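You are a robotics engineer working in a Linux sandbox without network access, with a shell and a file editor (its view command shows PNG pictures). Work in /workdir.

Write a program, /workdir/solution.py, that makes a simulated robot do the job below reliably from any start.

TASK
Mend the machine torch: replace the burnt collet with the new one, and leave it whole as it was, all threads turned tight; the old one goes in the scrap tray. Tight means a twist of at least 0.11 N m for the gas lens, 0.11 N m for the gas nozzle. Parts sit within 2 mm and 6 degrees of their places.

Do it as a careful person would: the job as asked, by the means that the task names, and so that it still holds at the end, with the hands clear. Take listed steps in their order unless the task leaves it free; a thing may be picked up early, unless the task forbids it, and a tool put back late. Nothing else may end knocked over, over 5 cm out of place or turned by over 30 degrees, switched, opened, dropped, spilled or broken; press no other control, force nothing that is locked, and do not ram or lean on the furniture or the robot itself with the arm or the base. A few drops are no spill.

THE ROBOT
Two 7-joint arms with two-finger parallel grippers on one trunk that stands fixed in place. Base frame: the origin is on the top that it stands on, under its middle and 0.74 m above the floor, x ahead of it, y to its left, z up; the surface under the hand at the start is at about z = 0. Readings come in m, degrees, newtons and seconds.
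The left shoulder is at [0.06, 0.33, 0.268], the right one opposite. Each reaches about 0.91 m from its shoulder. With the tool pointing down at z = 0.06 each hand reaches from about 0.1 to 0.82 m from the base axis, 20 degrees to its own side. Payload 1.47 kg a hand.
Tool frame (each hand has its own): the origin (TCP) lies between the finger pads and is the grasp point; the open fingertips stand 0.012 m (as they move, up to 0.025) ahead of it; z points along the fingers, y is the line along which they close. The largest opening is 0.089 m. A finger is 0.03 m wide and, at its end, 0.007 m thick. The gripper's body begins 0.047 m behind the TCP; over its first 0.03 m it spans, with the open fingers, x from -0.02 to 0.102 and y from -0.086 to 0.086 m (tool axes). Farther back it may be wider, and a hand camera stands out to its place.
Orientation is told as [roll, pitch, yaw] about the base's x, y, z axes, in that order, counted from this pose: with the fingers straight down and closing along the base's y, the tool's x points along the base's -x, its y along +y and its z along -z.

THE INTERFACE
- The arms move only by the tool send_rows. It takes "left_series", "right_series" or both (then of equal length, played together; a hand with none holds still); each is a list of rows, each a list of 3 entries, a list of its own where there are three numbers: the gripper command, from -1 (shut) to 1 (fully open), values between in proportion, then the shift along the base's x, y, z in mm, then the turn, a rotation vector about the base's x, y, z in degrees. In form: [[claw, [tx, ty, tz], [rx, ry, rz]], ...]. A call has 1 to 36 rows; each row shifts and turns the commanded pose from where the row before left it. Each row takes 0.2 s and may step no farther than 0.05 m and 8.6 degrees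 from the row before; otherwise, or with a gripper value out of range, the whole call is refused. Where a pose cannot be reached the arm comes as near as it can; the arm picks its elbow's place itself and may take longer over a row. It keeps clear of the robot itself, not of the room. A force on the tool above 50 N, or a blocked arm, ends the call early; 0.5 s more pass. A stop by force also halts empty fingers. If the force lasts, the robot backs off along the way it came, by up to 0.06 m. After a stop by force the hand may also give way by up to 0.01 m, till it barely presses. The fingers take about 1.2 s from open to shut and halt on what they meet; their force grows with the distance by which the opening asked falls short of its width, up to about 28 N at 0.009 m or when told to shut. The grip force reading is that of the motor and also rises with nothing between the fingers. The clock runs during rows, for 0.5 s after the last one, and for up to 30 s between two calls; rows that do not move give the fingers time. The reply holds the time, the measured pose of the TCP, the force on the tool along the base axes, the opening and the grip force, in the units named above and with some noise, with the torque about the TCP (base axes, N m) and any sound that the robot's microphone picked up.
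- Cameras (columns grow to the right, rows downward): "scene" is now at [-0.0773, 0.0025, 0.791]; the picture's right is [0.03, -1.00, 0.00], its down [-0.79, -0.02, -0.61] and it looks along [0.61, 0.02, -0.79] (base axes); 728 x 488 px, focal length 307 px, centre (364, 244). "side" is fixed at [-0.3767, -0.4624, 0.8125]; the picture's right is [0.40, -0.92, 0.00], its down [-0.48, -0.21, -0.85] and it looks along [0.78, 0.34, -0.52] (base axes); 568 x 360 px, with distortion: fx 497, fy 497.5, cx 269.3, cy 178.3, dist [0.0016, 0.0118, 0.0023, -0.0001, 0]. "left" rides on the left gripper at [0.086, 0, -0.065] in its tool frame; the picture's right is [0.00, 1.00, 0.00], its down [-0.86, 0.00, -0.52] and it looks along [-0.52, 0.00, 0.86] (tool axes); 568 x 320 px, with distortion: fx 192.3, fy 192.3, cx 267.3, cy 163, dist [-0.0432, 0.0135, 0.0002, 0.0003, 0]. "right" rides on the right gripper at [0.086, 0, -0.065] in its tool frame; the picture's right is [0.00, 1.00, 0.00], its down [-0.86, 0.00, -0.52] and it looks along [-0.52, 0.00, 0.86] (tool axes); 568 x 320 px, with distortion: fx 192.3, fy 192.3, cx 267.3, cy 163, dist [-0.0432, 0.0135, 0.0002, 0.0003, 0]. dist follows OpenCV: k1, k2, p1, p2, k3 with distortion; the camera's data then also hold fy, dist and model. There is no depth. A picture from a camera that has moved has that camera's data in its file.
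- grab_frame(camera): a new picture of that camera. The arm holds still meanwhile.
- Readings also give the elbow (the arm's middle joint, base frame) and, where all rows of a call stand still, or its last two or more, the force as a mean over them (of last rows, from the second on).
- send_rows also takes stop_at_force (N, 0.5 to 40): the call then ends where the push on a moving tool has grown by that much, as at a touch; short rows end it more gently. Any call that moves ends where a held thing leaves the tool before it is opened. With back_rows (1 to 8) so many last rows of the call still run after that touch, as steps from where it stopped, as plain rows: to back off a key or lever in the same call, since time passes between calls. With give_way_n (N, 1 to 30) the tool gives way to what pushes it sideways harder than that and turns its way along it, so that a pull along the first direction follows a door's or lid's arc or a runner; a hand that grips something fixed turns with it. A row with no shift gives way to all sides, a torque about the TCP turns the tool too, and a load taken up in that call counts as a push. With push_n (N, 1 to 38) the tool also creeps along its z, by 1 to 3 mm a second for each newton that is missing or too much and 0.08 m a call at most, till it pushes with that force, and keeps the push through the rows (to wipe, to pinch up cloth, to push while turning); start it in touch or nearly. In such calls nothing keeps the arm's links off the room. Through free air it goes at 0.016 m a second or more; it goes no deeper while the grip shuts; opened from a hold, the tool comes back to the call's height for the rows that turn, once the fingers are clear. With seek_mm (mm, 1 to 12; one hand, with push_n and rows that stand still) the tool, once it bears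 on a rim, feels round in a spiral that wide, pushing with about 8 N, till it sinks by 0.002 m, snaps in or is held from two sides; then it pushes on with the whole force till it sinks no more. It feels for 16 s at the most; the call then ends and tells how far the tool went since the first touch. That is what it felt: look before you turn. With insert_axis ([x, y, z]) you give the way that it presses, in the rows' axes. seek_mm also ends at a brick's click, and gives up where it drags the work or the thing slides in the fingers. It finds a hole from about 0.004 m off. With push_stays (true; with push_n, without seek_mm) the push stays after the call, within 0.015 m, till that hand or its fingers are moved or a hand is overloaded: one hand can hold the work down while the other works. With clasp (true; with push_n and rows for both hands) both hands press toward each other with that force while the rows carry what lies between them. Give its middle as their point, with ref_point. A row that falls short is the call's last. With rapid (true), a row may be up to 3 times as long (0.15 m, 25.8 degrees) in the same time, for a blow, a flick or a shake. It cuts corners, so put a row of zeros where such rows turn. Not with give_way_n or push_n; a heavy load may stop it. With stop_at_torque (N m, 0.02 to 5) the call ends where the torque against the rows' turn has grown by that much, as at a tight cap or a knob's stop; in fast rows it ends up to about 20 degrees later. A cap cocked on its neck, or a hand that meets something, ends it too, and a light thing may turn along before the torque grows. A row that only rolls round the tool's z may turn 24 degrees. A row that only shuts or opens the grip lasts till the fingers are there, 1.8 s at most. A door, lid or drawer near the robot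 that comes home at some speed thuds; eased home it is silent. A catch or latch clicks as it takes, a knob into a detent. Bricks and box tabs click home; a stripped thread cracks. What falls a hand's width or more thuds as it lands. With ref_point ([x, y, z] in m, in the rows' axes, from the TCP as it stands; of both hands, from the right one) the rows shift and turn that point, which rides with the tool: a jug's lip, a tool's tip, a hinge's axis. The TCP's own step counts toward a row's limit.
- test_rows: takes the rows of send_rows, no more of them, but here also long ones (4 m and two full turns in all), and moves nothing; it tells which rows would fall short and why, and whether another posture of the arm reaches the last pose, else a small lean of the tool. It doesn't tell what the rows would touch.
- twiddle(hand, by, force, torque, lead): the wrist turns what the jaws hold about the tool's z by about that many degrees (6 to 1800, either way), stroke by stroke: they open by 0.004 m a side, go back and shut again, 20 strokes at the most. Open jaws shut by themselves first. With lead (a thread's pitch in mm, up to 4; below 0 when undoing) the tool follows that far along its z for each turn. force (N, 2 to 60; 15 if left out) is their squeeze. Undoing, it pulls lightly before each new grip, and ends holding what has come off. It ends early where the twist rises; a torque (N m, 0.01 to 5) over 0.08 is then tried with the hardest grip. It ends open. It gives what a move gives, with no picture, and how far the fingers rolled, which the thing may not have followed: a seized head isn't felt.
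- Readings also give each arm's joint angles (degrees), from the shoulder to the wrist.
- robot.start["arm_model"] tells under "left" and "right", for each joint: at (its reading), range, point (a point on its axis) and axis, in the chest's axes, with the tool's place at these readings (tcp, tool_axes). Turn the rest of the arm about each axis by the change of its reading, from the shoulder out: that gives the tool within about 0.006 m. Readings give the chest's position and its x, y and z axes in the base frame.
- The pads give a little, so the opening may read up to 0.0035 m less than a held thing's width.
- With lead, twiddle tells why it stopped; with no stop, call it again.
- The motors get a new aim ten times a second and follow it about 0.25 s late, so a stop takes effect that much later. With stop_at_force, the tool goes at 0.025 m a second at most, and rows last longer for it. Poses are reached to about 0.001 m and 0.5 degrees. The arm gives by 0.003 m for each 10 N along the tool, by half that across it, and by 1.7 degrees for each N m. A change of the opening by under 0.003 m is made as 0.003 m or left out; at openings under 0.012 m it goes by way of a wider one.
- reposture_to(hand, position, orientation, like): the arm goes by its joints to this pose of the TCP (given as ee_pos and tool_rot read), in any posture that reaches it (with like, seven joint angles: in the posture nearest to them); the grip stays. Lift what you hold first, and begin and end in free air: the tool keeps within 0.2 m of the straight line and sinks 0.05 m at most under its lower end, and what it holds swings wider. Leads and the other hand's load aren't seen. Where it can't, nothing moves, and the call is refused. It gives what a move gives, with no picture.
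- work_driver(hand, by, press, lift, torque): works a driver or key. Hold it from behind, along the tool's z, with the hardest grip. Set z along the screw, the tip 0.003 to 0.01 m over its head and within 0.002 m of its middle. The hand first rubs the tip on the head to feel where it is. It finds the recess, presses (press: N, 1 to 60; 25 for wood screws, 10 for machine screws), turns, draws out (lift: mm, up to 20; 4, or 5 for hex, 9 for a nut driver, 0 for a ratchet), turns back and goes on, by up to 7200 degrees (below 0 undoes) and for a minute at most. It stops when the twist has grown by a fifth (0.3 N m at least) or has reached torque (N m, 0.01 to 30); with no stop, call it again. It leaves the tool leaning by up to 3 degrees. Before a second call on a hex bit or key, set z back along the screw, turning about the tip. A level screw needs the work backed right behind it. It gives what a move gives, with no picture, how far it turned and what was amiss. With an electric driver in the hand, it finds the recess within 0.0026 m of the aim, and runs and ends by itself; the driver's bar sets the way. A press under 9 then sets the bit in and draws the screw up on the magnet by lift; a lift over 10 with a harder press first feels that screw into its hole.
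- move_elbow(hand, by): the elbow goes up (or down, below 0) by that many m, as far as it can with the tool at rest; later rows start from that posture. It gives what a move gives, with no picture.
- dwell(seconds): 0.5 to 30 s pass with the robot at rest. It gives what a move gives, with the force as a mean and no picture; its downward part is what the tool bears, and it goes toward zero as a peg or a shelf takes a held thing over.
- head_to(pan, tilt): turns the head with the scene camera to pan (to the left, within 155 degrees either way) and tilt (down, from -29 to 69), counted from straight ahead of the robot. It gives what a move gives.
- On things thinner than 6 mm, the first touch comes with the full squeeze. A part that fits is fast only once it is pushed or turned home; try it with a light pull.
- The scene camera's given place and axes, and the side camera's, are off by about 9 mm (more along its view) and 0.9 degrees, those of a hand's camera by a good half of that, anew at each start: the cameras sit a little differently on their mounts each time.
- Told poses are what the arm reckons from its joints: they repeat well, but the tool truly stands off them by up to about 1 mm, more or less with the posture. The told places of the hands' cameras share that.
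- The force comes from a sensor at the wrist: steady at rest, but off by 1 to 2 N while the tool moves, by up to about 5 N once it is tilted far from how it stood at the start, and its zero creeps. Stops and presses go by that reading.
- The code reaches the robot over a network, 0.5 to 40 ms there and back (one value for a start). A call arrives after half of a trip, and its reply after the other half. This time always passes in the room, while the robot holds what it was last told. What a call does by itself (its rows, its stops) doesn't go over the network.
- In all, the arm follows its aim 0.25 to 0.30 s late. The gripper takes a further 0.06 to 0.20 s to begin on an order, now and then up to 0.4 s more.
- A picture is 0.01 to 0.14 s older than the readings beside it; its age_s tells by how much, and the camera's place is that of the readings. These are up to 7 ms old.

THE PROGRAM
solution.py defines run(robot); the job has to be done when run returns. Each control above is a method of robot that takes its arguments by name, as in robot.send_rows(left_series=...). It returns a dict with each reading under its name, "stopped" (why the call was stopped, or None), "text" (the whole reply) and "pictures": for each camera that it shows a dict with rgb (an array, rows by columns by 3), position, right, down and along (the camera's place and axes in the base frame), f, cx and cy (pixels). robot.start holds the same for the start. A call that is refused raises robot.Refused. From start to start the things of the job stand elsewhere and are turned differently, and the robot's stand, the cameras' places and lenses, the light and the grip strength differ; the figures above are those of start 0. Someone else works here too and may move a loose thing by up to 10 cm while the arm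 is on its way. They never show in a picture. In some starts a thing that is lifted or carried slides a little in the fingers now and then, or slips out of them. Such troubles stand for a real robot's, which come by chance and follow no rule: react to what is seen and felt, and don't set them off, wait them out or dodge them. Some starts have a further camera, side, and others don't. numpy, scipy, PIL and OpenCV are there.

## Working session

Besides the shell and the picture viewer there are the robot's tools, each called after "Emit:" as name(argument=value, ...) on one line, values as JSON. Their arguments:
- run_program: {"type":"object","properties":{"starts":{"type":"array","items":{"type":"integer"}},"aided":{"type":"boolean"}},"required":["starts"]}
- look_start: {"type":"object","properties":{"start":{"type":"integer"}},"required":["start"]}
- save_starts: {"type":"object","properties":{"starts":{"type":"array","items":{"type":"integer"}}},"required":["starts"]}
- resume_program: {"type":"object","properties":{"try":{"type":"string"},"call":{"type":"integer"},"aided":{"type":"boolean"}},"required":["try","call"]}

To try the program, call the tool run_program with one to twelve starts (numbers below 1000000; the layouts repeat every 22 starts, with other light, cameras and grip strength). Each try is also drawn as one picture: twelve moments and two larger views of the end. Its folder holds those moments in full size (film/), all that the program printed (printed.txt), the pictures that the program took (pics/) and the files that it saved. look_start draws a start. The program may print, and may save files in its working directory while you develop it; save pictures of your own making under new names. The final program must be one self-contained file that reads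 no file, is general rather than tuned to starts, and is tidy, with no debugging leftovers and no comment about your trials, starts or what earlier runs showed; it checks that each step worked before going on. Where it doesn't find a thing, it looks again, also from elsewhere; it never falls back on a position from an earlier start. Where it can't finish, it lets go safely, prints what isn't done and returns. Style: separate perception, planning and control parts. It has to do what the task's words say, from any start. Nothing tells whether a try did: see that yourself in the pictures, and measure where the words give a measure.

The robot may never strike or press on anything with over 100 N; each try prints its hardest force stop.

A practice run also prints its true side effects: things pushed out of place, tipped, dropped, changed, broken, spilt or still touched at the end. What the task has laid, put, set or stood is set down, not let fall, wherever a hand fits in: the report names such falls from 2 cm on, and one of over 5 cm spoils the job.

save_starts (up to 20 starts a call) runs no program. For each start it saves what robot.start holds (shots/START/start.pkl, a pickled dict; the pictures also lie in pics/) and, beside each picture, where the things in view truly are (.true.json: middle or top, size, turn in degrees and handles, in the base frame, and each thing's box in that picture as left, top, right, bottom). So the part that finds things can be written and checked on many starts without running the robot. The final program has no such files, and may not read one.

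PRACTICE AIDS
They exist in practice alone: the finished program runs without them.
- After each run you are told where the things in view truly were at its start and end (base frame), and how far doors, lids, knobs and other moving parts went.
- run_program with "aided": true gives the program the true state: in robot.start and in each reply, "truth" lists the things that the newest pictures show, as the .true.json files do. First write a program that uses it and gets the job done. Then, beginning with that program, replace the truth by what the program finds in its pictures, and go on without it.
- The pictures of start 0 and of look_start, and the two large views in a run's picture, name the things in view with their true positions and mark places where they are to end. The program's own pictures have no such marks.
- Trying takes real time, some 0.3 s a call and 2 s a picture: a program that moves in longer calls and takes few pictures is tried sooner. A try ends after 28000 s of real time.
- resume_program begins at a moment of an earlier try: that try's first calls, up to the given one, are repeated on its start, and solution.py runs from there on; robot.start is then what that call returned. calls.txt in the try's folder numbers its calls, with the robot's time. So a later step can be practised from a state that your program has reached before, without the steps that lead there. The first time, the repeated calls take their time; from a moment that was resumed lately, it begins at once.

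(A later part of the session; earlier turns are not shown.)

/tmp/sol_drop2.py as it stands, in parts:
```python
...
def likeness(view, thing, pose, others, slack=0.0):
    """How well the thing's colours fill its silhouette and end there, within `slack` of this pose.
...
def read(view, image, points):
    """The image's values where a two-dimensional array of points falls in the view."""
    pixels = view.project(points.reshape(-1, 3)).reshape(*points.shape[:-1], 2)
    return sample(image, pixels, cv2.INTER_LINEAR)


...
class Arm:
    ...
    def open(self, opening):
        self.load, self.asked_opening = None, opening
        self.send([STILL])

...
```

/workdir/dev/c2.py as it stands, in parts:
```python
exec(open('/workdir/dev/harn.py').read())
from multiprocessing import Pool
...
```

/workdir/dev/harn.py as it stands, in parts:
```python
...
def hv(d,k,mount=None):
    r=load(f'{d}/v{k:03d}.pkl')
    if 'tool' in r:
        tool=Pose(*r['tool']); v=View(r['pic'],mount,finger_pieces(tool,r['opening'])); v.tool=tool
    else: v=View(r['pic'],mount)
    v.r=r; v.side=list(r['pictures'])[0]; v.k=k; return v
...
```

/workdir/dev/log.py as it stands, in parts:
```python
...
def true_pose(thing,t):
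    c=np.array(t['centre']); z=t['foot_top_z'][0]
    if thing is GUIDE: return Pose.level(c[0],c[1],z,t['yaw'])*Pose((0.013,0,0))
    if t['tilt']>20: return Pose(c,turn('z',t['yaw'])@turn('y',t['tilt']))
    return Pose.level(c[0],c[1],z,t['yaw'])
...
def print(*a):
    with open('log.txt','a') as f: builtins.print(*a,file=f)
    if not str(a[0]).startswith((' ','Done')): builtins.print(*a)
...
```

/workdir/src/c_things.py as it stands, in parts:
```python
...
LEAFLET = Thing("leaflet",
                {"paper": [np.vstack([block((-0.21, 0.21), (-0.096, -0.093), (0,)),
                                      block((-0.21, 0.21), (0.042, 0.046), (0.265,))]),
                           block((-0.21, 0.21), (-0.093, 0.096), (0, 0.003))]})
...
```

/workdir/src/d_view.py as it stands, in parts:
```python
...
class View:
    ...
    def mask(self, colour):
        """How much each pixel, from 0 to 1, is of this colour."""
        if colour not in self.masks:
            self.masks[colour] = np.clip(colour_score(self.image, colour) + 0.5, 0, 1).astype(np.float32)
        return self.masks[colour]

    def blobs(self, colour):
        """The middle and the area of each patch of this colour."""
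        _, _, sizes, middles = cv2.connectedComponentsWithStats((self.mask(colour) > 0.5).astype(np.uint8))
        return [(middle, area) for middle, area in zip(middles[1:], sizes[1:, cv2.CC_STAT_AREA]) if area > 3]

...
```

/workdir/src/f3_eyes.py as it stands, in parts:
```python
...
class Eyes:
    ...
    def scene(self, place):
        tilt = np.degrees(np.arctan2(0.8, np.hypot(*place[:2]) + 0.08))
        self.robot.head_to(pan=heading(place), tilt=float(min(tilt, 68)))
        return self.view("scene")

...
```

Emit:
run_program(starts=[46226,493499,844331,870179,666160,282934,335809,750453,383952,515763,808057,178531], aided=true)

```text
start 46226: the program ran to its end; ended at 563 s after 332 calls; force stops 0; side effects: none; picture: runs/039_start46226/film.png
truly, at the start (base frame, m): insulator ring middle [0.65, -0.075, 0.088], turned 0.0 degrees; new collet middle [0.614, 0.036, 0.016], turned -58.0 degrees; wire guide middle [0.684, -0.075, 0.12], turned 0.0 degrees; gas nozzle middle [0.65, -0.075, 0.118], turned 0.0 degrees; scrap top [0.44, 0.05, 0.004], turned 0.0 degrees; slotted block middle [0.45, -0.225, 0.014], turned 9.0 degrees; spares holder middle [0.46, -0.07, 0.015], turned 0.0 degrees; scrap tray middle [0.44, 0.05, 0.013], turned 0.0 degrees
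truly, at the end (base frame, m): insulator ring middle [0.65, -0.075, 0.088], turned 0.0 degrees; new collet middle [0.65, -0.075, 0.102], turned -60.0 degrees; wire guide middle [0.684, -0.075, 0.12], turned 0.0 degrees; gas nozzle middle [0.65, -0.075, 0.118], turned 11.0 degrees; scrap top [0.44, 0.05, 0.004], turned 0.0 degrees

start 493499: the program ran to its end; ended at 1181 s after 708 calls; force stops 0; side effects: wj torch leaflet on the floor; picture: runs/039_start493499/film.png
truly, at the start (base frame, m): insulator ring middle [0.513, 0.265, 0.088], turned 45.0 degrees; new collet middle [0.441, 0.057, 0.016], turned 124.0 degrees; wire guide middle [0.537, 0.289, 0.12], turned 45.0 degrees; gas nozzle middle [0.513, 0.265, 0.118], turned 45.0 degrees; scrap top [0.298, 0.193, 0.004], turned 33.0 degrees; slotted block middle [0.477, 0.017, 0.014], turned 54.0 degrees; leaflet middle [0.463, 0.548, 0.133], turned 35.0 degrees; spares holder middle [0.375, 0.134, 0.015], turned 45.0 degrees; scrap tray middle [0.298, 0.193, 0.013], turned 33.0 degrees
truly, at the end (base frame, m): insulator ring middle [0.513, 0.265, 0.088], turned 45.0 degrees; new collet middle [0.513, 0.265, 0.102], turned 143.0 degrees; wire guide middle [0.614, 0.158, 0.035], turned -30.0 degrees; gas lens middle [0.513, 0.265, 0.112], turned 50.0 degrees; gas nozzle middle [0.427, 0.462, 0.027], turned 93.0 degrees; burnt collet middle [0.297, 0.195, 0.02], turned 4.0 degrees; scrap top [0.298, 0.193, 0.004], turned 33.0 degrees
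Trying again, since the gas nozzle has not met the ground where it should.
Trying again, since the gas nozzle has not met the ground where it should.
Trying again, since the gas nozzle has not met the ground where it should.
Trying again, since the gas nozzle has not met the ground where it should.
Trying again, since the gas nozzle has not met the ground where it should.
Trying again, since the gas nozzle has not met the ground where it should.
Trying again, since the gas nozzle has not met the ground where it should.
Trying again, since a finger has met something by the gas nozzle.
Trying again, since a finger has met something by the gas nozzle.
Trying again, since a finger has met something by the gas nozzle.
Trying again, since the gas nozzle had to be pushed into the open.
Stopped, since the gas nozzle is nowhere to be seen.
Not done: screw the gas nozzle on.
Not done: fit the wire guide.

start 844331: the program ran to its end; ended at 607 s after 356 calls; force stops 0; side effects: none; picture: runs/039_start844331/film.png
truly, at the start (base frame, m): insulator ring middle [0.6, 0.075, 0.088], turned 180.0 degrees; new collet middle [0.678, -0.006, 0.016], turned 92.0 degrees; wire guide middle [0.566, 0.075, 0.12], turned 180.0 degrees; gas nozzle middle [0.6, 0.075, 0.118], turned 180.0 degrees; scrap top [0.788, -0.028, 0.004], turned -170.0 degrees; leaflet middle [0.678, -0.243, 0.133], turned -174.0 degrees
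truly, at the end (base frame, m): insulator ring middle [0.6, 0.075, 0.088], turned 180.0 degrees; new collet middle [0.6, 0.075, 0.102], turned 135.0 degrees; pointed tungsten electrode middle [0.6, 0.075, 0.118], turned -165.0 degrees; wire guide middle [0.566, 0.075, 0.12], turned 180.0 degrees; gas lens middle [0.6, 0.075, 0.112], turned -175.0 degrees; gas nozzle middle [0.6, 0.075, 0.118], turned -176.0 degrees; burnt collet middle [0.789, -0.028, 0.02], turned 166.0 degrees; scrap top [0.788, -0.028, 0.004], turned -170.0 degrees

start 870179: the program ran to its end; ended at 614 s after 354 calls; force stops 0; side effects: none; picture: runs/039_start870179/film.png
truly, at the start (base frame, m): new collet middle [0.587, -0.129, 0.016], turned -166.0 degrees; wire guide middle [0.634, -0.025, 0.12], turned 0.0 degrees; gas nozzle middle [0.6, -0.025, 0.118], turned 0.0 degrees; scrap top [0.39, 0.1, 0.004], turned 0.0 degrees; scrap tray middle [0.39, 0.1, 0.013], turned 0.0 degrees; slotted block middle [0.4, -0.175, 0.014], turned 9.0 degrees; spares holder middle [0.41, -0.02, 0.015], turned 0.0 degrees
truly, at the end (base frame, m): new collet middle [0.6, -0.025, 0.102], turned -105.0 degrees; wire guide middle [0.633, -0.025, 0.12], turned 1.0 degrees; gas nozzle middle [0.6, -0.025, 0.118], turned 8.0 degrees; scrap top [0.39, 0.1, 0.004], turned 0.0 degrees

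start 666160: the program ran to its end; ended at 591 s after 333 calls; force stops 0; side effects: none; picture: runs/039_start666160/film.png
truly, at the start (base frame, m): insulator ring middle [0.6, -0.075, 0.088], turned 0.0 degrees; new collet middle [0.429, -0.155, 0.016], turned -41.0 degrees; wire guide middle [0.634, -0.075, 0.12], turned 0.0 degrees; gas nozzle middle [0.6, -0.075, 0.118], turned 0.0 degrees; scrap top [0.39, 0.05, 0.004], turned 0.0 degrees; scrap tray middle [0.39, 0.05, 0.013], turned 0.0 degrees; leaflet middle [0.598, 0.224, 0.133], turned 1.0 degrees; slotted block middle [0.4, -0.225, 0.014], turned 9.0 degrees; spares holder middle [0.41, -0.07, 0.015], turned 0.0 degrees
truly, at the end (base frame, m): insulator ring middle [0.6, -0.075, 0.088], turned 0.0 degrees; new collet middle [0.6, -0.075, 0.102], turned -117.0 degrees; wire guide middle [0.634, -0.075, 0.12], turned 0.0 degrees; gas nozzle middle [0.6, -0.075, 0.118], turned 11.0 degrees; burnt collet middle [0.389, 0.05, 0.02], turned -28.0 degrees; scrap top [0.39, 0.05, 0.004], turned 0.0 degrees

start 282934: the program ran to its end; ended at 601 s after 336 calls; force stops 0; side effects: none; picture: runs/039_start282934/film.png
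truly, at the start (base frame, m): insulator ring middle [0.225, -0.1, 0.088], turned -90.0 degrees; new collet middle [0.327, -0.181, 0.016], turned 80.0 degrees; pointed tungsten electrode middle [0.225, -0.1, 0.118], turned -90.0 degrees; wire guide middle [0.225, -0.134, 0.12], turned -90.0 degrees; gas nozzle middle [0.225, -0.1, 0.118], turned -90.0 degrees; scrap top [0.35, 0.11, 0.004], turned -90.0 degrees; leaflet middle [0.553, -0.033, 0.133], turned -81.0 degrees; scrap tray middle [0.35, 0.11, 0.013], turned -90.0 degrees; spares holder middle [0.23, 0.09, 0.015], turned -90.0 degrees
truly, at the end (base frame, m): insulator ring middle [0.225, -0.1, 0.088], turned -90.0 degrees; new collet middle [0.225, -0.1, 0.102], turned 126.0 degrees; wire guide middle [0.225, -0.134, 0.12], turned -90.0 degrees; gas nozzle middle [0.225, -0.1, 0.118], turned -83.0 degrees; burnt collet middle [0.35, 0.11, 0.02], turned -153.0 degrees; scrap top [0.35, 0.11, 0.004], turned -90.0 degrees

start 335809: the program ran to its end; ended at 730 s after 418 calls; force stops 0; side effects: none; picture: runs/039_start335809/film.png
truly, at the start (base frame, m): new collet middle [0.554, 0.008, 0.016], turned -46.0 degrees; wire guide middle [0.684, -0.075, 0.12], turned 0.0 degrees; gas nozzle middle [0.65, -0.075, 0.118], turned 0.0 degrees; scrap top [0.44, 0.05, 0.004], turned 0.0 degrees; slotted block middle [0.45, -0.225, 0.014], turned 9.0 degrees; scrap tray middle [0.44, 0.05, 0.013], turned 0.0 degrees; spares holder middle [0.46, -0.07, 0.015], turned 0.0 degrees
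truly, at the end (base frame, m): new collet middle [0.65, -0.075, 0.102], turned 55.0 degrees; wire guide middle [0.684, -0.075, 0.12], turned 0.0 degrees; gas nozzle middle [0.65, -0.075, 0.118], turned 24.0 degrees; scrap top [0.44, 0.05, 0.004], turned 0.0 degrees
Trying again, since the gas nozzle has left the fingers.
Trying again, since the burnt collet has left the fingers.

start 750453: the program ran to its end; ended at 607 s after 360 calls; force stops 0; side effects: none; picture: runs/039_start750453/film.png
truly, at the start (base frame, m): insulator ring middle [0.6, -0.025, 0.088], turned 0.0 degrees; new collet middle [0.668, 0.058, 0.016], turned -57.0 degrees; wire guide middle [0.634, -0.025, 0.12], turned 0.0 degrees; gas nozzle middle [0.6, -0.025, 0.118], turned 0.0 degrees; scrap top [0.39, 0.1, 0.004], turned 0.0 degrees; leaflet middle [0.625, 0.31, 0.133], turned 7.0 degrees; scrap tray middle [0.39, 0.1, 0.013], turned 0.0 degrees; slotted block middle [0.4, -0.175, 0.014], turned 9.0 degrees; spares holder middle [0.41, -0.02, 0.015], turned 0.0 degrees
truly, at the end (base frame, m): insulator ring middle [0.6, -0.025, 0.088], turned 0.0 degrees; new collet middle [0.6, -0.025, 0.102], turned 6.0 degrees; wire guide middle [0.634, -0.025, 0.12], turned 0.0 degrees; gas nozzle middle [0.6, -0.025, 0.118], turned 7.0 degrees; burnt collet middle [0.39, 0.1, 0.02], turned 71.0 degrees; scrap top [0.39, 0.1, 0.004], turned 0.0 degrees
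Trying again, since the electrode has left the fingers.

start 383952: the program ran to its end; ended at 580 s after 336 calls; force stops 0; side effects: none; picture: runs/039_start383952/film.png
truly, at the start (base frame, m): new collet middle [0.53, -0.085, 0.016], turned -106.0 degrees; wire guide middle [0.684, -0.025, 0.12], turned 0.0 degrees; gas nozzle middle [0.65, -0.025, 0.118], turned 0.0 degrees; scrap top [0.44, 0.1, 0.004], turned 0.0 degrees; slotted block middle [0.45, -0.175, 0.014], turned 9.0 degrees; scrap tray middle [0.44, 0.1, 0.013], turned 0.0 degrees; spares holder middle [0.46, -0.02, 0.015], turned 0.0 degrees
truly, at the end (base frame, m): new collet middle [0.65, -0.025, 0.102], turned -151.0 degrees; wire guide middle [0.684, -0.025, 0.12], turned 0.0 degrees; gas nozzle middle [0.65, -0.025, 0.118], turned 9.0 degrees; scrap top [0.44, 0.1, 0.004], turned 0.0 degrees

start 515763: the program ran to its end; ended at 218 s after 138 calls; force stops 0; side effects: none; picture: runs/039_start515763/film.png
truly, at the start (base frame, m): insulator ring middle [0.513, 0.265, 0.088], turned 45.0 degrees; new collet middle [0.441, 0.057, 0.016], turned 124.0 degrees; wire guide middle [0.537, 0.289, 0.12], turned 45.0 degrees; gas nozzle middle [0.513, 0.265, 0.118], turned 45.0 degrees; scrap top [0.298, 0.193, 0.004], turned 33.0 degrees; leaflet middle [0.463, 0.548, 0.133], turned 35.0 degrees; scrap tray middle [0.298, 0.193, 0.013], turned 33.0 degrees; spares holder middle [0.375, 0.134, 0.015], turned 45.0 degrees; slotted block middle [0.477, 0.017, 0.014], turned 54.0 degrees
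truly, at the end (base frame, m): insulator ring middle [0.513, 0.265, 0.088], turned 45.0 degrees; new collet middle [0.441, 0.057, 0.016], turned 124.0 degrees; wire guide middle [0.614, 0.157, 0.035], turned -30.0 degrees; gas lens middle [0.513, 0.265, 0.112], turned 45.0 degrees; gas nozzle middle [0.427, 0.463, 0.027], turned 95.0 degrees; scrap top [0.298, 0.193, 0.004], turned 33.0 degrees; leaflet middle [0.443, 0.606, 0.133], turned 24.0 degrees
Trying again, since the gas nozzle has not met the ground where it should.
Trying again, since the gas nozzle has not met the ground where it should.
Trying again, since the gas nozzle has not met the ground where it should.
Trying again, since the gas nozzle has not met the ground where it should.
Trying again, since the gas nozzle has not met the ground where it should.
Trying again, since the gas nozzle has not met the ground where it should.
Trying again, since the gas nozzle has not met the ground where it should.
Trying again, since the gas nozzle has not met the ground where it should.
Trying again, since the gas nozzle has not met the ground where it should.
Trying again, since the gas nozzle has not met the ground where it should.
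Trying again, since the gas nozzle has not met the ground where it should.
Trying again, since the gas nozzle has not met the ground where it should.
Stopped, since the gas nozzle could not be moved.
Not done: unscrew the gas nozzle.
Not done: unscrew the gas lens.
Not done: pull the electrode out.
Not done: put the burnt collet in the scrap tray.
Not done: fit the new collet.
Not done: fit the electrode.
Not done: screw the gas lens on.
Not done: screw the gas nozzle on.
Not done: fit the wire guide.

start 808057: the program ran to its end; ended at 732 s after 404 calls; force stops 0; side effects: none; picture: runs/039_start808057/film.png
truly, at the start (base frame, m): insulator ring middle [0.225, -0.1, 0.088], turned -90.0 degrees; new collet middle [0.351, 0.199, 0.016], turned -153.0 degrees; pointed tungsten electrode middle [0.225, -0.1, 0.118], turned -90.0 degrees; wire guide middle [0.225, -0.134, 0.12], turned -90.0 degrees; gas nozzle middle [0.225, -0.1, 0.118], turned -90.0 degrees; scrap top [0.35, 0.11, 0.004], turned -90.0 degrees; leaflet middle [0.538, -0.045, 0.133], turned -96.0 degrees; scrap tray middle [0.35, 0.11, 0.013], turned -90.0 degrees; spares holder middle [0.23, 0.09, 0.015], turned -90.0 degrees; slotted block middle [0.075, 0.1, 0.014], turned -81.0 degrees
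truly, at the end (base frame, m): insulator ring middle [0.225, -0.1, 0.088], turned -90.0 degrees; new collet middle [0.225, -0.1, 0.102], turned 175.0 degrees; wire guide middle [0.225, -0.134, 0.12], turned -90.0 degrees; gas nozzle middle [0.225, -0.1, 0.118], turned -86.0 degrees; burnt collet middle [0.35, 0.109, 0.02], turned -153.0 degrees; scrap top [0.35, 0.11, 0.004], turned -90.0 degrees
Trying again, since the wire guide has left the fingers.

start 178531: the program ran to its end; ended at 634 s after 365 calls; force stops 0; side effects: none; picture: runs/039_start178531/film.png
truly, at the start (base frame, m): insulator ring middle [0.65, -0.075, 0.088], turned 0.0 degrees; new collet middle [0.554, 0.008, 0.016], turned -46.0 degrees; wire guide middle [0.684, -0.075, 0.12], turned 0.0 degrees; gas nozzle middle [0.65, -0.075, 0.118], turned 0.0 degrees; scrap top [0.44, 0.05, 0.004], turned 0.0 degrees; scrap tray middle [0.44, 0.05, 0.013], turned 0.0 degrees; slotted block middle [0.45, -0.225, 0.014], turned 9.0 degrees; spares holder middle [0.46, -0.07, 0.015], turned 0.0 degrees
truly, at the end (base frame, m): insulator ring middle [0.65, -0.075, 0.088], turned 0.0 degrees; new collet middle [0.65, -0.075, 0.102], turned -78.0 degrees; wire guide middle [0.683, -0.075, 0.12], turned 0.0 degrees; gas nozzle middle [0.65, -0.075, 0.118], turned 4.0 degrees; scrap top [0.44, 0.05, 0.004], turned 0.0 degrees
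Trying again, since the wire guide has left the fingers.
```

```bash
cd /workdir && for r in 039_start515763 039_start493499 038_start362137; do echo == $r; grep -E "\* |^   v0(0|1)" runs/$r/log.txt | head -16 | cut -c1-190; done; ls runs/039_start515763/pics | head -8
```

```text
== 039_start515763
   v001 scene find_torch
   v002 scene find_torch
   * find_loose False leaflet cpu 0.2
   * find_torch None torch at [0.532  0.2681 0.    ] yaw 40.0 lean 0.0 ERR [19.   3.1] cpu 2.3
   v003 left use
   v004 left use
   v005 left use
   v006 left use
   v007 left use
   * calibrate True torch at [0.5128 0.2653 0.    ] yaw 44.8 lean 0.0 ERR [-0.2  0.3] cpu 5.1
   * find_loose False leaflet cpu 0.2
   * find_loose True scrap tray at [ 0.2962  0.1933 -0.    ] yaw 33.0 lean 0.0 ERR [-1.8  0.3 -0.5] tyaw 33.0 ttilt 0 cpu 2.2
   * find_loose True spares holder at [0.374  0.1339 0.    ] yaw 45.0 lean 0.0 ERR [-1.  -0.1  0. ] tyaw 45.0 ttilt 0 cpu 2.7
   * find_loose True slotted block at [ 0.4769  0.0154 -0.    ] yaw 54.0 lean 0.0 ERR [-0.1 -1.6 -0. ] tyaw 54.0 ttilt 0 cpu 1.1
   * find_loose True new collet at [ 0.4406  0.0564 -0.    ] yaw 0.0 lean 0.0 ERR [-0.4 -0.6 -0.5] tyaw 124.0 ttilt 0 cpu 0.7
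   v008 left approach
== 039_start493499
   v001 scene find_torch
   v002 scene find_torch
   * find_loose False leaflet cpu 0.0
   * find_torch None torch at [0.504  0.2306 0.    ] yaw 40.0 lean 0.0 ERR [ -9.  -34.4] cpu 2.3
   v003 left use
   v004 left use
   v005 left use
   v006 left use
   v007 left use
   * calibrate True torch at [0.5109 0.2662 0.    ] yaw 45.1 lean 0.0 ERR [-2.1  1.2] cpu 5.2
   * find_loose False leaflet cpu 0.0
   * find_loose True scrap tray at [ 0.2948  0.1935 -0.    ] yaw 33.1 lean 0.0 ERR [-3.2  0.5 -0.5] tyaw 33.0 ttilt 0 cpu 2.0
   * find_loose True spares holder at [0.3726 0.1345 0.    ] yaw 45.2 lean 0.0 ERR [-2.4  0.5  0. ] tyaw 45.0 ttilt 0 cpu 2.5
   * find_loose True slotted block at [0.4762 0.0165 0.    ] yaw 54.0 lean 0.0 ERR [-0.8 -0.5  0. ] tyaw 54.0 ttilt 0 cpu 1.3
   * find_loose True new collet at [0.4394 0.0574 0.    ] yaw 0.0 lean 0.0 ERR [-1.6  0.4 -0.5] tyaw 124.0 ttilt 0 cpu 0.7
   v008 left approach
== 038_start362137
   v001 scene find_torch
   v002 scene find_torch
   * find_loose True leaflet at [ 0.4587  0.5479 -0.    ] yaw 37.4 lean 0.0 ERR [-4.3 -0.1 -0.5] tyaw 35.0 ttilt 0 cpu 0.7
   * find_torch None torch at [0.5146 0.2631 0.    ] yaw 40.0 lean 0.0 ERR [ 1.6 -1.9] cpu 3.9
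   v003 left use
   v004 left use
   v005 left use
   v006 left use
   v007 left use
   * calibrate True torch at [0.5121 0.2642 0.    ] yaw 44.9 lean 0.0 ERR [-0.9 -0.8] cpu 8.0
   * find_loose True leaflet at [0.4561 0.5493 0.    ] yaw 37.3 lean 0.0 ERR [-6.9  1.3 -0.5] tyaw 35.0 ttilt 0 cpu 0.7
   * find_loose True scrap tray at [ 0.2945  0.1927 -0.    ] yaw 33.0 lean 0.0 ERR [-3.5 -0.3 -0.5] tyaw 33.0 ttilt 0 cpu 2.3
   * find_loose True spares holder at [0.3726 0.1328 0.    ] yaw 44.9 lean 0.0 ERR [-2.4 -1.2  0. ] tyaw 45.0 ttilt 0 cpu 2.3
   * find_loose True slotted block at [ 0.4761  0.0141 -0.    ] yaw 53.7 lean 0.0 ERR [-0.9 -2.9 -0. ] tyaw 54.0 ttilt 0 cpu 1.1
   * find_loose True new collet at [0.4402 0.0565 0.    ] yaw 0.0 lean 0.0 ERR [-0.8 -0.5 -0.5] tyaw 124.0 ttilt 0 cpu 0.6
   v008 left approach
000_left.json
000_left.png
000_right.json
000_right.png
000_scene.json
000_scene.png
000_side.json
000_side.png
```

```bash
cd /workdir && cat src/f1_find.py; grep -n "LEAFLET" -A8 src/c_things.py | head -60
```

```text
def finger_pieces(tool, opening):
    """The fingers and their links, as the hand's own camera sees them."""
    tip = 0.0255 - 0.013 * (opening / 0.0887) ** 2

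    def slab(side, half, near, far, *backs):
        return block((-half, half), side * (opening / 2 + np.array([near, far])), tip - np.array(backs))

    return [tool(piece) for side in (-1, 1) for piece in (
        slab(side, 0.0125, 0, 0.007, 0, 0.02), slab(side, 0.0145, 0, 0.0125, 0.019, 0.045),
        np.vstack([slab(side, 0.015, 0.002, 0.014, 0.04), slab(side, 0.02, 0.002, 0.034, 0.075)]))]


def agreement(views, thing, pose, others, slack):
    """The likeness over all the views that show the thing, and the pose that they agree on."""
    scores, weights, poses = zip(*(likeness(view, thing, pose, others, slack) for view in views))
    say = np.multiply(weights, np.power(scores, 4)) / np.square([view.depth(pose.place) for view in views]) + 1e-9
    place = np.average([found.place for found in poses], axis=0, weights=say)
    return float(np.dot(scores, weights) / (np.sum(weights) + 0.02)), Pose(place, pose.axes)


def find(views, thing, others, near, radius, plausible=None, least=0.55):
    """Where on the bench the thing stands within the radius; None if it isn't seen."""
    rests = [Pose.level(0, 0, 0, yaw) for yaw in range(0, int(thing.symmetry) or 1, 10)]
    size, guesses, settled = np.sqrt(thing.areas.sum()), [], []
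    for view in views:
        for pixel, area in view.blobs(thing.colour):
            spot = view.lift(pixel, thing.middle[2])[0]
            due = (size * view.focal[0] / max(view.depth(spot), 0.03)) ** 2
            if apart(spot, near) > radius or not 0.2 < area / due < 4:
                continue
            if any(apart(spot, other) < 0.3 * size for other in settled):
                continue
            for slack in (0.3 * size, 0.1 * size):
                poses = filter(plausible, (rest.shifted((spot - rest(thing.middle)) * (1, 1, 0)) for rest in rests))
                score, _, pose = max((likeness(view, thing, pose, others, slack) for pose in poses),
                                     key=lambda result: result[0] * min(3 * result[1], 1), default=(0, 0, None))
                if score < least - 0.15:
                    break
                spot = pose(thing.middle)
            else:
                guesses.append(pose)
                settled += [spot] if score > 0.75 else []
    results = [agreement(views, thing, pose, others, 0.008) for pose in guesses]
    score, pose = max(results, key=lambda result: result[0], default=(0.0, None))
    return pose if score > least else None


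NEAR, FAR = (3, 1.5, 1.5), (7, 4, 2, 1.5)      # how many pixels away edges are looked for, round by round


def measure(views, thing, pose, frame, spread, others, reaches=NEAR):
    """A thing's pose fitted to its outline, and the share of that found.

    `spread` is how far the given pose may be off: three shifts and three turns along the axes of `frame`.
    """
    spread = np.array(spread, float)

    def pose_from(unknowns):
        change = np.zeros(6)
        change[spread > 0] = unknowns
        nudge = Pose(change[:3], Rotation.from_rotvec(change[3:], degrees=True).as_matrix())
        return frame * nudge * frame.inverse() * pose

    unknowns, share = fit_outline(views, thing, pose_from, spread[spread > 0], others, reaches)
    return pose_from(unknowns), share


def outlined(views, thing, pose, others):
    """The share of its outline that the views show of a thing with this pose."""
    return measure(views, thing, pose, pose, (0.0005, 0.0005, 0.0005, 0, 0, 0), others)[1]


def locate(views, thing, pose, others):
    """The best of several fits of a thing that rests on its ground near this pose, and its share."""
    spread = (0.005, 0.005, 0, 0, 0, 4.0 if thing.symmetry or not upright(pose) else 0)
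    return max((measure(views, thing, start, Pose(start(thing.middle)), spread, others, reaches)
                for start in (pose, agreement(views, thing, pose, others, 0.015)[1]) for reaches in (NEAR, FAR)),
               key=lambda fit: fit[1])


def calibrate(views, thing, pose, others):
    """A hand camera's mount and a thing's pose, from views all round it; also the share of its outline found.

    Such views can't tell a turn of the camera about the vertical from one of the thing, so the camera is given none.
    """
    level_axes = np.linalg.svd(views[0].told.axes[2:])[2][1:]

    def mount_from(unknowns):
        return np.concatenate([unknowns[:3], unknowns[3:5] @ level_axes])

    def pose_from(unknowns):
        return Pose.level(*pose.place[:2] + unknowns[5:7], 0, pose.yaw + unknowns[7])

    spread = [0.006] * 3 + [0.012] * 2 + [0.01, 0.01, 6.0]
    unknowns, share = fit_outline(views, thing, pose_from, spread, others, (7, 5, *NEAR), mount_from)
    return mount_from(unknowns), pose_from(unknowns), share


def sighting_mount(view, seen, true):
    """The camera's turn that makes a point which it puts at `seen` lie in the direction of `true`."""
    a, b = view.told.inverse()([seen, true])
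    return np.concatenate([np.zeros(3), np.cross(a, b) / np.linalg.norm(a) / np.linalg.norm(b)])


def band_ray(view, expected):
    """The direction in which the held electrode's violet band is seen near this place; None if it isn't."""
    column, row = view.project(expected)[0].astype(int)
    window = (column - 12, row - 24, column + 13, row + 25)
    strength = crop(violet(view.image), window)
    rows, columns = np.indices(strength.shape)
    nearness = np.exp(-((rows - 24) / 24) ** 2 - ((columns - 12) / 6) ** 2)
    peak = np.unravel_index(np.argmax(strength * nearness), strength.shape)
    if strength[peak] * nearness[peak] < 0.04:
        return None
    weights = np.maximum(strength - 0.4 * strength[peak], 0) * (np.hypot(rows - peak[0], columns - peak[1]) < 5)
    return view.rays(np.add(window[:2], [np.average(index, weights=weights) for index in (columns, rows)]))[0]


def onto_ray(view, ray, frame, spread):
    """The likeliest shift, along the frame's axes and with this spread on each, that puts its origin on the ray."""
    start, way = frame.inverse()(view.camera.place) / spread, ray @ frame.axes / spread
    return spread * (start - way * (start @ way) / (way @ way))


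def electrode_in_hand(view, pose, tool, pressed):
    """The held electrode's pose, by its band. When it is pressed, it tips about the fingertips."""
    frame = Pose.level(*pose(BAND), tool.yaw)
    ray = band_ray(view, frame.place)
    if ray is None:
        return pose
    shift, slide = (onto_ray(view, ray, frame, np.array(spread)) for spread in ((4, 3, 1), (1, 8, 12)))
    if angle(ray, -UP) > 60:    # seen from the side, a shift toward the camera doesn't show
        return pose.shifted(frame.axes @ slide)
    if pressed:
        pivot = pose((0, 0, pose.inverse()(tool((0, 0, FINGER_REACH)))[2]))
        return Pose(pivot, swung(frame.place - pivot, frame(shift) - pivot)) * pose.shifted(-pivot)
    return pose.shifted(frame.axes @ (slide if abs(shift[0]) > 0.0018 and slide[2] < 0 else shift))


def part_in_hand(view, part, pose, tool, pressed, others):
    """The pose of any other held part, by its outline."""
    frame = Pose.level(*pose((0, 0, part.pinch)), tool.yaw)
    ahead, _, above = (view.camera.place - pose(part.middle)) @ frame.axes
    slope = ahead / max(above, 0.01)    # the shift that looks like a unit of slide

    def fit(start, shift=0.0, slide=0.0, lean=0.0):
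        fitted, share = measure([view], part, start, frame, (shift, 0.0007, slide, 0, lean, 0), others, (4, 2, 1.5))
        return (fitted, share) if share > 0.35 else (pose, 0.0)

    slid, share = pose, 0.0
    if slope > 0.35:
        slid, share = max((fit(pose.raised(-slide), slide=0.005) for slide in (0, 0.005, 0.010, 0.015)),
                          key=lambda result: result[1] + 4 * (result[0].place[2] - pose.place[2]))
    shift, lean = slope * (pose.place[2] - slid.place[2]), 0.0 if part.thread else 3.0
    shifted, rival = fit(pose.shifted(shift * frame.axes[:, 0]), shift=0.001, lean=lean * pressed)
    if slope < 2 and (shift < 0.0012 or rival > share + 0.15):
        return shifted
    return fit(slid, slide=0.002, lean=lean)[0] if lean else slid


162:LEAFLET = Thing("leaflet",
163-                {"paper": [np.vstack([block((-0.21, 0.21), (-0.096, -0.093), (0,)),
164-                                      block((-0.21, 0.21), (0.042, 0.046), (0.265,))]),
165-                           block((-0.21, 0.21), (-0.093, 0.096), (0, 0.003))]})
166-BENCH = Thing("bench", {"grey": [block((-2, 2), (-2, 2), (-1, 0))]})
167-HEAD_POST = Thing("head post", {"dark": [lathed((0.065, 0), (0.065, 0.02), sides=12),
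168-                                         np.vstack([lathed((0.038, 0), (0.038, 0.8), sides=12),
169-                                                    block((-0.2,), (-0.16, 0.16), (0, 0.8))])]})
170-ARM_FOOT = Thing("arm's foot", {"white": [lathed((0.078, 0), (0.078, 0.2), sides=12)]})
```

```bash
cd /workdir && cat src/d_view.py | head -150; ls runs/039_start515763/pics | grep scene; cat dev/harn.py | head -60
```

```text
# ----------------------------------------------------------------------------
# Perception
# ----------------------------------------------------------------------------

# For each colour: its hue, the tolerance of the hue, and the least and most saturation.
HUES = {"pink": (346, 14, 0.17, 0.55), "red": (2, 10, 0.4, 2), "copper": (22, 10, 0.3, 2),
        "brass": (42, 11, 0.3, 2), "blue": (216, 22, 0.3, 0.7), "navy": (218, 22, 0.58, 2)}


def balanced(rgb):
    """The picture scaled so that the grey bench, which fills most of it, is (1, 1, 1)."""
    image = np.asarray(rgb, np.float32)
    pixels = image[::3, ::3].reshape(-1, 3) + 1.0
    pixels = pixels[pixels.mean(1) > 0.5 * np.median(pixels.mean(1))]
    tint = pixels / pixels.mean(1, keepdims=True)
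    grey = np.abs(tint - 1).max(1) < 0.2
    if np.count_nonzero(grey) > 100:
        pixels = pixels[grey & (tint[:, 2] >= np.median(tint[grey, 2]))]
    return image / np.median(pixels, axis=0)


def violet(image):
    """How much more violet each pixel is than its surroundings. It is nought on blue and on red."""
    red, green, blue = cv2.split(cv2.GaussianBlur(image, (0, 0), 0.9))
    excess = np.maximum(blue - green - 2 * np.maximum(green - red, 0), 0)
    return cv2.morphologyEx(excess, cv2.MORPH_TOPHAT, np.ones((15, 15), np.uint8))


def colour_score(image, colour):
    """For each pixel of a balanced picture, a number that is over 0 where it has this colour."""
    smooth = cv2.GaussianBlur(image, (0, 0), 0.6)
    hue, saturation, value = cv2.split(cv2.cvtColor(smooth, cv2.COLOR_RGB2HSV))
    chroma = saturation * value
    if colour == "cream":
        red, green, blue = cv2.split(cv2.GaussianBlur(image, (0, 0), 0.9) + 0.02)
        tint = (np.minimum(red, green) - blue) / green + 0.07 * np.clip(value - 1.1, 0, 0.6)  # highlights pale
        return np.minimum.reduce([(tint - 0.045) / 0.03, (0.25 - saturation) / 0.1, (value - 0.5) / 0.2])
    if colour == "paper":  # cream, with whatever is printed on it
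        score = colour_score(image, "cream")
        sheets = cv2.morphologyEx((score > 0).astype(np.uint8), cv2.MORPH_OPEN, np.ones((2, 2), np.uint8))
        borders, _ = cv2.findContours(sheets, cv2.RETR_EXTERNAL, cv2.CHAIN_APPROX_SIMPLE)
        return np.maximum(score, cv2.erode(cv2.drawContours(sheets, borders, -1, 1, cv2.FILLED), None) - 0.5)
    if colour == "violet":
        return (violet(image) - 0.07) / 0.07
    if colour == "grey":
        return (0.2 - saturation) / 0.15
    if colour == "dark":
        return np.minimum((0.55 - value) / 0.2, (0.26 - chroma) / 0.08)
    if colour == "dim":  # narrow, and darker than what is round it
        red, _, blue = cv2.split(smooth)
        around = cv2.morphologyEx(red, cv2.MORPH_CLOSE, np.ones((13, 13), np.uint8))
        return np.minimum((0.8 - red / (around + 0.01)) / 0.2, (0.2 - red + blue) / 0.08)
    if colour == "wiry":  # narrow, and darker than what is round it or glinting
        around = cv2.medianBlur(np.clip(100 * smooth, 0, 255).astype(np.uint8), 11) / np.float32(100)
        return ((cv2.GaussianBlur(np.abs(smooth - around), (0, 0), 0.8) / (around + 0.2)).max(2) - 0.06) / 0.08
    middle, tolerance, least, most = HUES[colour]
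    score = np.minimum.reduce([(tolerance - np.abs(wrap(hue - middle))) / 5, (chroma - 0.09) / 0.06,
                               (saturation - least) / 0.15, (most - saturation) / 0.15])
    if colour == "brass":   # it is dark green where it mirrors the blue plate
        green = np.minimum.reduce([(55 - np.abs(hue - 100)) / 10, (chroma - 0.035) / 0.02,
                                   (saturation - 0.14) / 0.06, (0.7 - value) / 0.2])
        return np.maximum(score, green)
    return score


class View:
    """A picture with its camera. `mount` is the camera's shift and turn from where it is told."""

    def __init__(self, picture, mount=None, own=()):
        self.image = balanced(picture["rgb"])
        axes = np.column_stack([picture["right"], picture["down"], picture["along"]])
        self.told = Pose(picture["position"], Rotation.from_matrix(axes).as_matrix())
        self.focal = np.array([picture["f"], picture.get("fy", picture["f"])])
        self.centre = np.array([picture["cx"], picture["cy"]])
        self.distortion = np.array(picture.get("dist", np.zeros(5)), float)
        self.own = list(own)
        self.masks = {}
        self.remount(np.zeros(6) if mount is None else mount)

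    def remount(self, mount):
        self.camera = self.told * Pose(mount[:3], Rotation.from_rotvec(mount[3:]).as_matrix())

    def depth(self, points):
        return (np.asarray(points) - self.camera.place) @ self.camera.axes[:, 2]

    def project(self, points):
        local = (np.atleast_2d(points) - self.camera.place) @ self.camera.axes
        flat = np.clip(local[:, :2] / np.maximum(local[:, 2:], 1e-3), -3, 3)
        x, y = flat.T
        k1, k2, p1, p2, k3 = self.distortion
        r2 = x * x + y * y
        swell = 1 + r2 * (k1 + r2 * (k2 + r2 * k3))
        bent = np.column_stack([x * swell + 2 * p1 * x * y + p2 * (r2 + 2 * x * x),
                                y * swell + 2 * p2 * x * y + p1 * (r2 + 2 * y * y)])
        return bent * self.focal + self.centre

    def rays(self, pixels):
        bent = (np.reshape(pixels, (-1, 1, 2)) - self.centre) / self.focal
        flat = cv2.undistortPoints(bent, np.eye(3), self.distortion).reshape(-1, 2)
        return np.column_stack([flat, np.ones(len(flat))]) @ self.camera.axes.T

    def lift(self, pixels, height):
        """Where the rays of these pixels meet the level plane at this height."""
        rays = self.rays(pixels)
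        reach = (height - self.camera.place[2]) / np.minimum(rays[:, 2:], -1e-3)
        return self.camera.place + rays * reach

    def covers(self, pixels, margin=0):
        rows, columns = self.image.shape[:2]
        return np.all((pixels >= margin) & (pixels <= np.array([columns, rows]) - 1 - margin), axis=-1)

    def mask(self, colour):
        """How much each pixel, from 0 to 1, is of this colour."""
        if colour not in self.masks:
            self.masks[colour] = np.clip(colour_score(self.image, colour) + 0.5, 0, 1).astype(np.float32)
        return self.masks[colour]

    def blobs(self, colour):
        """The middle and the area of each patch of this colour."""
        _, _, sizes, middles = cv2.connectedComponentsWithStats((self.mask(colour) > 0.5).astype(np.uint8))
        return [(middle, area) for middle, area in zip(middles[1:], sizes[1:, cv2.CC_STAT_AREA]) if area > 3]

    def stencil(self, pieces, window):
        """The part of each pixel that these pieces cover, within (left, top, right, bottom)."""
        left, top, right, bottom = window
        if not pieces:
            return np.zeros((bottom - top, right - left), np.float32)
        fine = 3 if (right - left) * (bottom - top) < 10000 else 1
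        sheet = np.zeros(((bottom - top) * fine, (right - left) * fine), np.uint8)
        for piece in pieces:
            piece = piece[self.depth(piece) > 0.01]
            if len(piece) > 2:
                pixels = (self.project(piece) - (left, top) + 0.5) * fine - 0.5
                corners = np.round(np.clip(pixels, -2e4, 2e4) * 16).astype(np.int32)
                cv2.fillConvexPoly(sheet, cv2.convexHull(corners), 255, shift=4)
        return cv2.resize(sheet, (right - left, bottom - top), interpolation=cv2.INTER_AREA) / np.float32(255)

    def window(self, pieces, margin, whole=False):
        """The rectangle round these pieces, `whole` or cut to the picture; None if they are out of it."""
        points = np.vstack(pieces)
        if self.depth(points).min() < 0.01:
            return None
        pixels, size = self.project(points), np.array(self.image.shape[1::-1])
        low, high = np.floor(pixels.min(0) - margin).astype(int), np.ceil(pixels.max(0) + margin).astype(int)
        if np.any(np.minimum(high, size) - np.maximum(low, 0) < 3):
            return None
        border = size // 4 if whole else 0
        return (*np.maximum(low, -border), *np.minimum(high, size + border))

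    def showing(self, thing, pose, window):
000_scene.json
000_scene.png
010_scene.json
010_scene.png
012_scene.json
012_scene.png
exec(open('/workdir/dev/base.py').read())
exec(open('/workdir/dev/log.py').read().split('# ---- hooks')[0])
import sys
RUNS=sorted(glob.glob('/workdir/runs/018_start*')+glob.glob('/workdir/runs/020_start*'))
THINGS=[HOLDER,TRAY,SLOTTED_BLOCK,LEAFLET,NEW_COLLET,OLD_COLLET,ELECTRODE,LENS,NOZZLE,GUIDE]
BYNAME={t.name:t for t in THINGS}
def without(W,*l): return {t:p for t,p in W.items() if t not in l}
def hv(d,k,mount=None):
    r=load(f'{d}/v{k:03d}.pkl')
    if 'tool' in r:
        tool=Pose(*r['tool']); v=View(r['pic'],mount,finger_pieces(tool,r['opening'])); v.tool=tool
    else: v=View(r['pic'],mount)
    v.r=r; v.side=list(r['pictures'])[0]; v.k=k; return v
def draw(v,pieces,win,s,gam=0.6):
    win=np.array(win); im=Image.fromarray(np.clip(crop(v.image,win)**gam*140,0,255).astype('uint8')); im=im.resize((int(im.width*s),int(im.height*s)),Image.BICUBIC); D=ImageDraw.Draw(im)
    for p in pieces:
        h=(hull_of(v,p)[1]-win[:2]+.5)*s; D.line([tuple(a) for a in h]+[tuple(h[0])],fill=(0,255,0))
    return im
def around(v,p,h): c=v.project(p)[0].astype(int); return (c[0]-h,c[1]-h,c[0]+h,c[1]+h)
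def err(a,b): return np.round([*(1000*(a.place-b.place)[:2]),wrap(a.yaw-b.yaw)],1)
def cal(d):
    c=pickle.load(open(d+'/cal.pkl','rb')); c['torch']=Pose(*c['torch']); return c
def index(d):
    out=[]
    for f in sorted(glob.glob(d+'/v*.pkl')):
        r=pickle.load(open(f,'rb')); out.append((int(f[-7:-4]),list(r['pictures'])[0],r['tag'],r.get('load')))
    return out
def truths(d,upto):
    T={}
    for k in range(1,upto+1): T.update({t['name']:t for t in pickle.load(open(f'{d}/v{k:03d}.pkl','rb')).get('truth',[]) if 'centre' in t})
    return T
def states(d):
    """yield (view, world from truth-ish) for each hand view after calibration"""
    c=cal(d); T=truths(d,7); idx=index(d)
    for k,side,tag,ld in idx:
        r=pickle.load(open(f'{d}/v{k:03d}.pkl','rb')); now={t['name']:t for t in r.get('truth',[]) if 'centre' in t}; T.update(now)
        if k<8 or side!=c['side']: continue
        W={TORCH:c['torch']}
        for th in THINGS:
            if tname(th) in T and th.name!=ld:
                p=true_pose(th,T[tname(th)])
                if isinstance(th,Part) and apart(p.place,c['torch'](th.seat))<0.004 and p.place[2]>0.08: p=c['torch']*Pose(th.seat)
                W[th]=p
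        yield k,tag,ld and BYNAME[ld],W,now,c
ALL={t.name:t for t in THINGS+[TORCH]}
def replay(d,k):
    """a saved view of the logging hook with its world"""
    r=load(f'{d}/v{k:03d}.pkl'); side=list(r['pictures'])[0]
    v=hv(d,k,r['mounts'].get(side)); v.world=World({ALL[n]:Pose(*p) for n,p in r['world'].items()})
    v.load=r.get('load') and ALL[r['load']]; v.grip=v.load and Pose(*r['grip']); return v
```

```bash
cd /workdir && python3 -c "
from PIL import Image
import glob
ims=[]
for r in ('039_start515763','039_start493499'):
    f=sorted(glob.glob(f'runs/{r}/pics/*scene.png'))[-1]
    print(f); ims.append(Image.open(f).convert('RGB'))
W=Image.new('RGB',(728*2,488))
for i,im in enumerate(ims): W.paste(im,(728*i,0))
W.save('/tmp/m.png')"
```

```text
runs/039_start515763/pics/012_scene.png
runs/039_start493499/pics/012_scene.png
```

View /tmp/m.png

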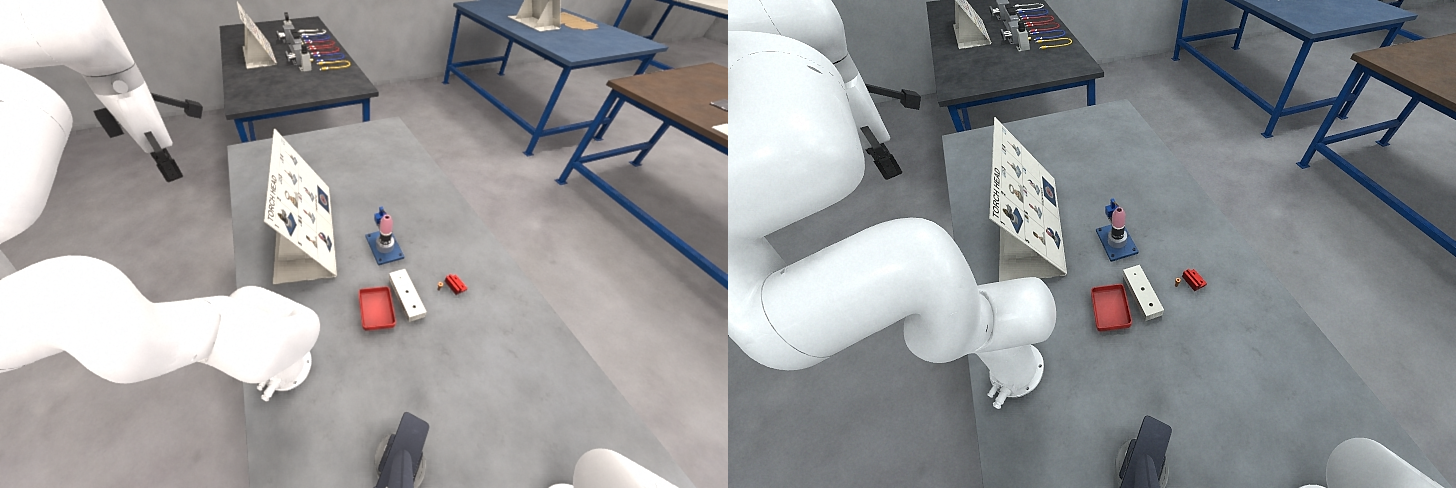

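```bash
cd /workdir && sed -n 150,215p src/d_view.py; cat > dev/l1.py <<'E'
exec(open('/workdir/dev/harn.py').read())
ims=[]
for r in sys.argv[1:]:
    d=f'/workdir/runs/{r}'
    v=hv(d,2)
    m=v.mask('paper'); c=v.mask('cream')
    print(r,[(np.round(p).astype(int).tolist(),int(a)) for p,a in v.blobs('paper') if a>300], 'grey', np.median(np.asarray(v.r['pic']['rgb']).reshape(-1,3),0))
    T=[t for t in v.r.get('truth',[]) if t['name']=='leaflet']
    if T:
        p=true_pose(LEAFLET,T[0]); print(' at truth',likeness(v,LEAFLET,p,{},0.02)[:2])
    a=np.clip(v.image*120,0,255).astype('uint8')
    ims.append(np.hstack([a[60:330,180:480],np.repeat((c*255).astype('uint8')[60:330,180:480,None],3,2),np.repeat((m*255).astype('uint8')[60:330,180:480,None],3,2)]))
Image.fromarray(np.vstack(ims)).save('/tmp/m.png')
E
OMP_NUM_THREADS=1 python3 dev/l1.py 039_start515763 039_start493499 038_start362137
```

```text
    def showing(self, thing, pose, window):
        """The thing's pieces, placed, if any of it may fall in this window."""
        pieces = placed(thing.shape, pose)
        pixels = self.project(np.vstack(pieces))
        return pieces if np.all(pixels.max(0) > window[:2]) and np.all(pixels.min(0) < window[2:]) else []


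def sample(image, pixels, blend=cv2.INTER_CUBIC):
    """The image's values at a two-dimensional array of pixel positions."""
    pixels = pixels.astype(np.float32)
    return cv2.remap(image, pixels[..., 0], pixels[..., 1], blend, borderMode=cv2.BORDER_REPLICATE)


def crop(image, window):
    """This rectangle of the image, with zeros where it reaches beyond it."""
    left, top, right, bottom = window
    shift = np.float32([[1, 0, -left], [0, 1, -top]])
    return cv2.warpAffine(image, shift, (int(right - left), int(bottom - top)), flags=cv2.INTER_NEAREST)


039_start515763 [([543, 14], 1189), ([711, 4], 304), ([255, 45], 1215), ([297, 241], 3607)] grey [166. 160. 158.]
 at truth (0.502207338809967, 1.0)
039_start493499 [([136, 217], 66909), ([241, 27], 1270), ([415, 292], 1181), ([675, 468], 1043)] grey [125. 131. 135.]
 at truth (0.8735020756721497, 1.0)
038_start362137 [([58, 33], 7416), ([252, 37], 1306), ([546, 9], 872), ([39, 164], 14220), ([147, 117], 1447), ([300, 217], 7482), ([155, 329], 27549), ([410, 293], 1054), ([662, 467], 2213)] grey [128. 129. 132.]
 at truth (0.9027529954910278, 1.0)
```

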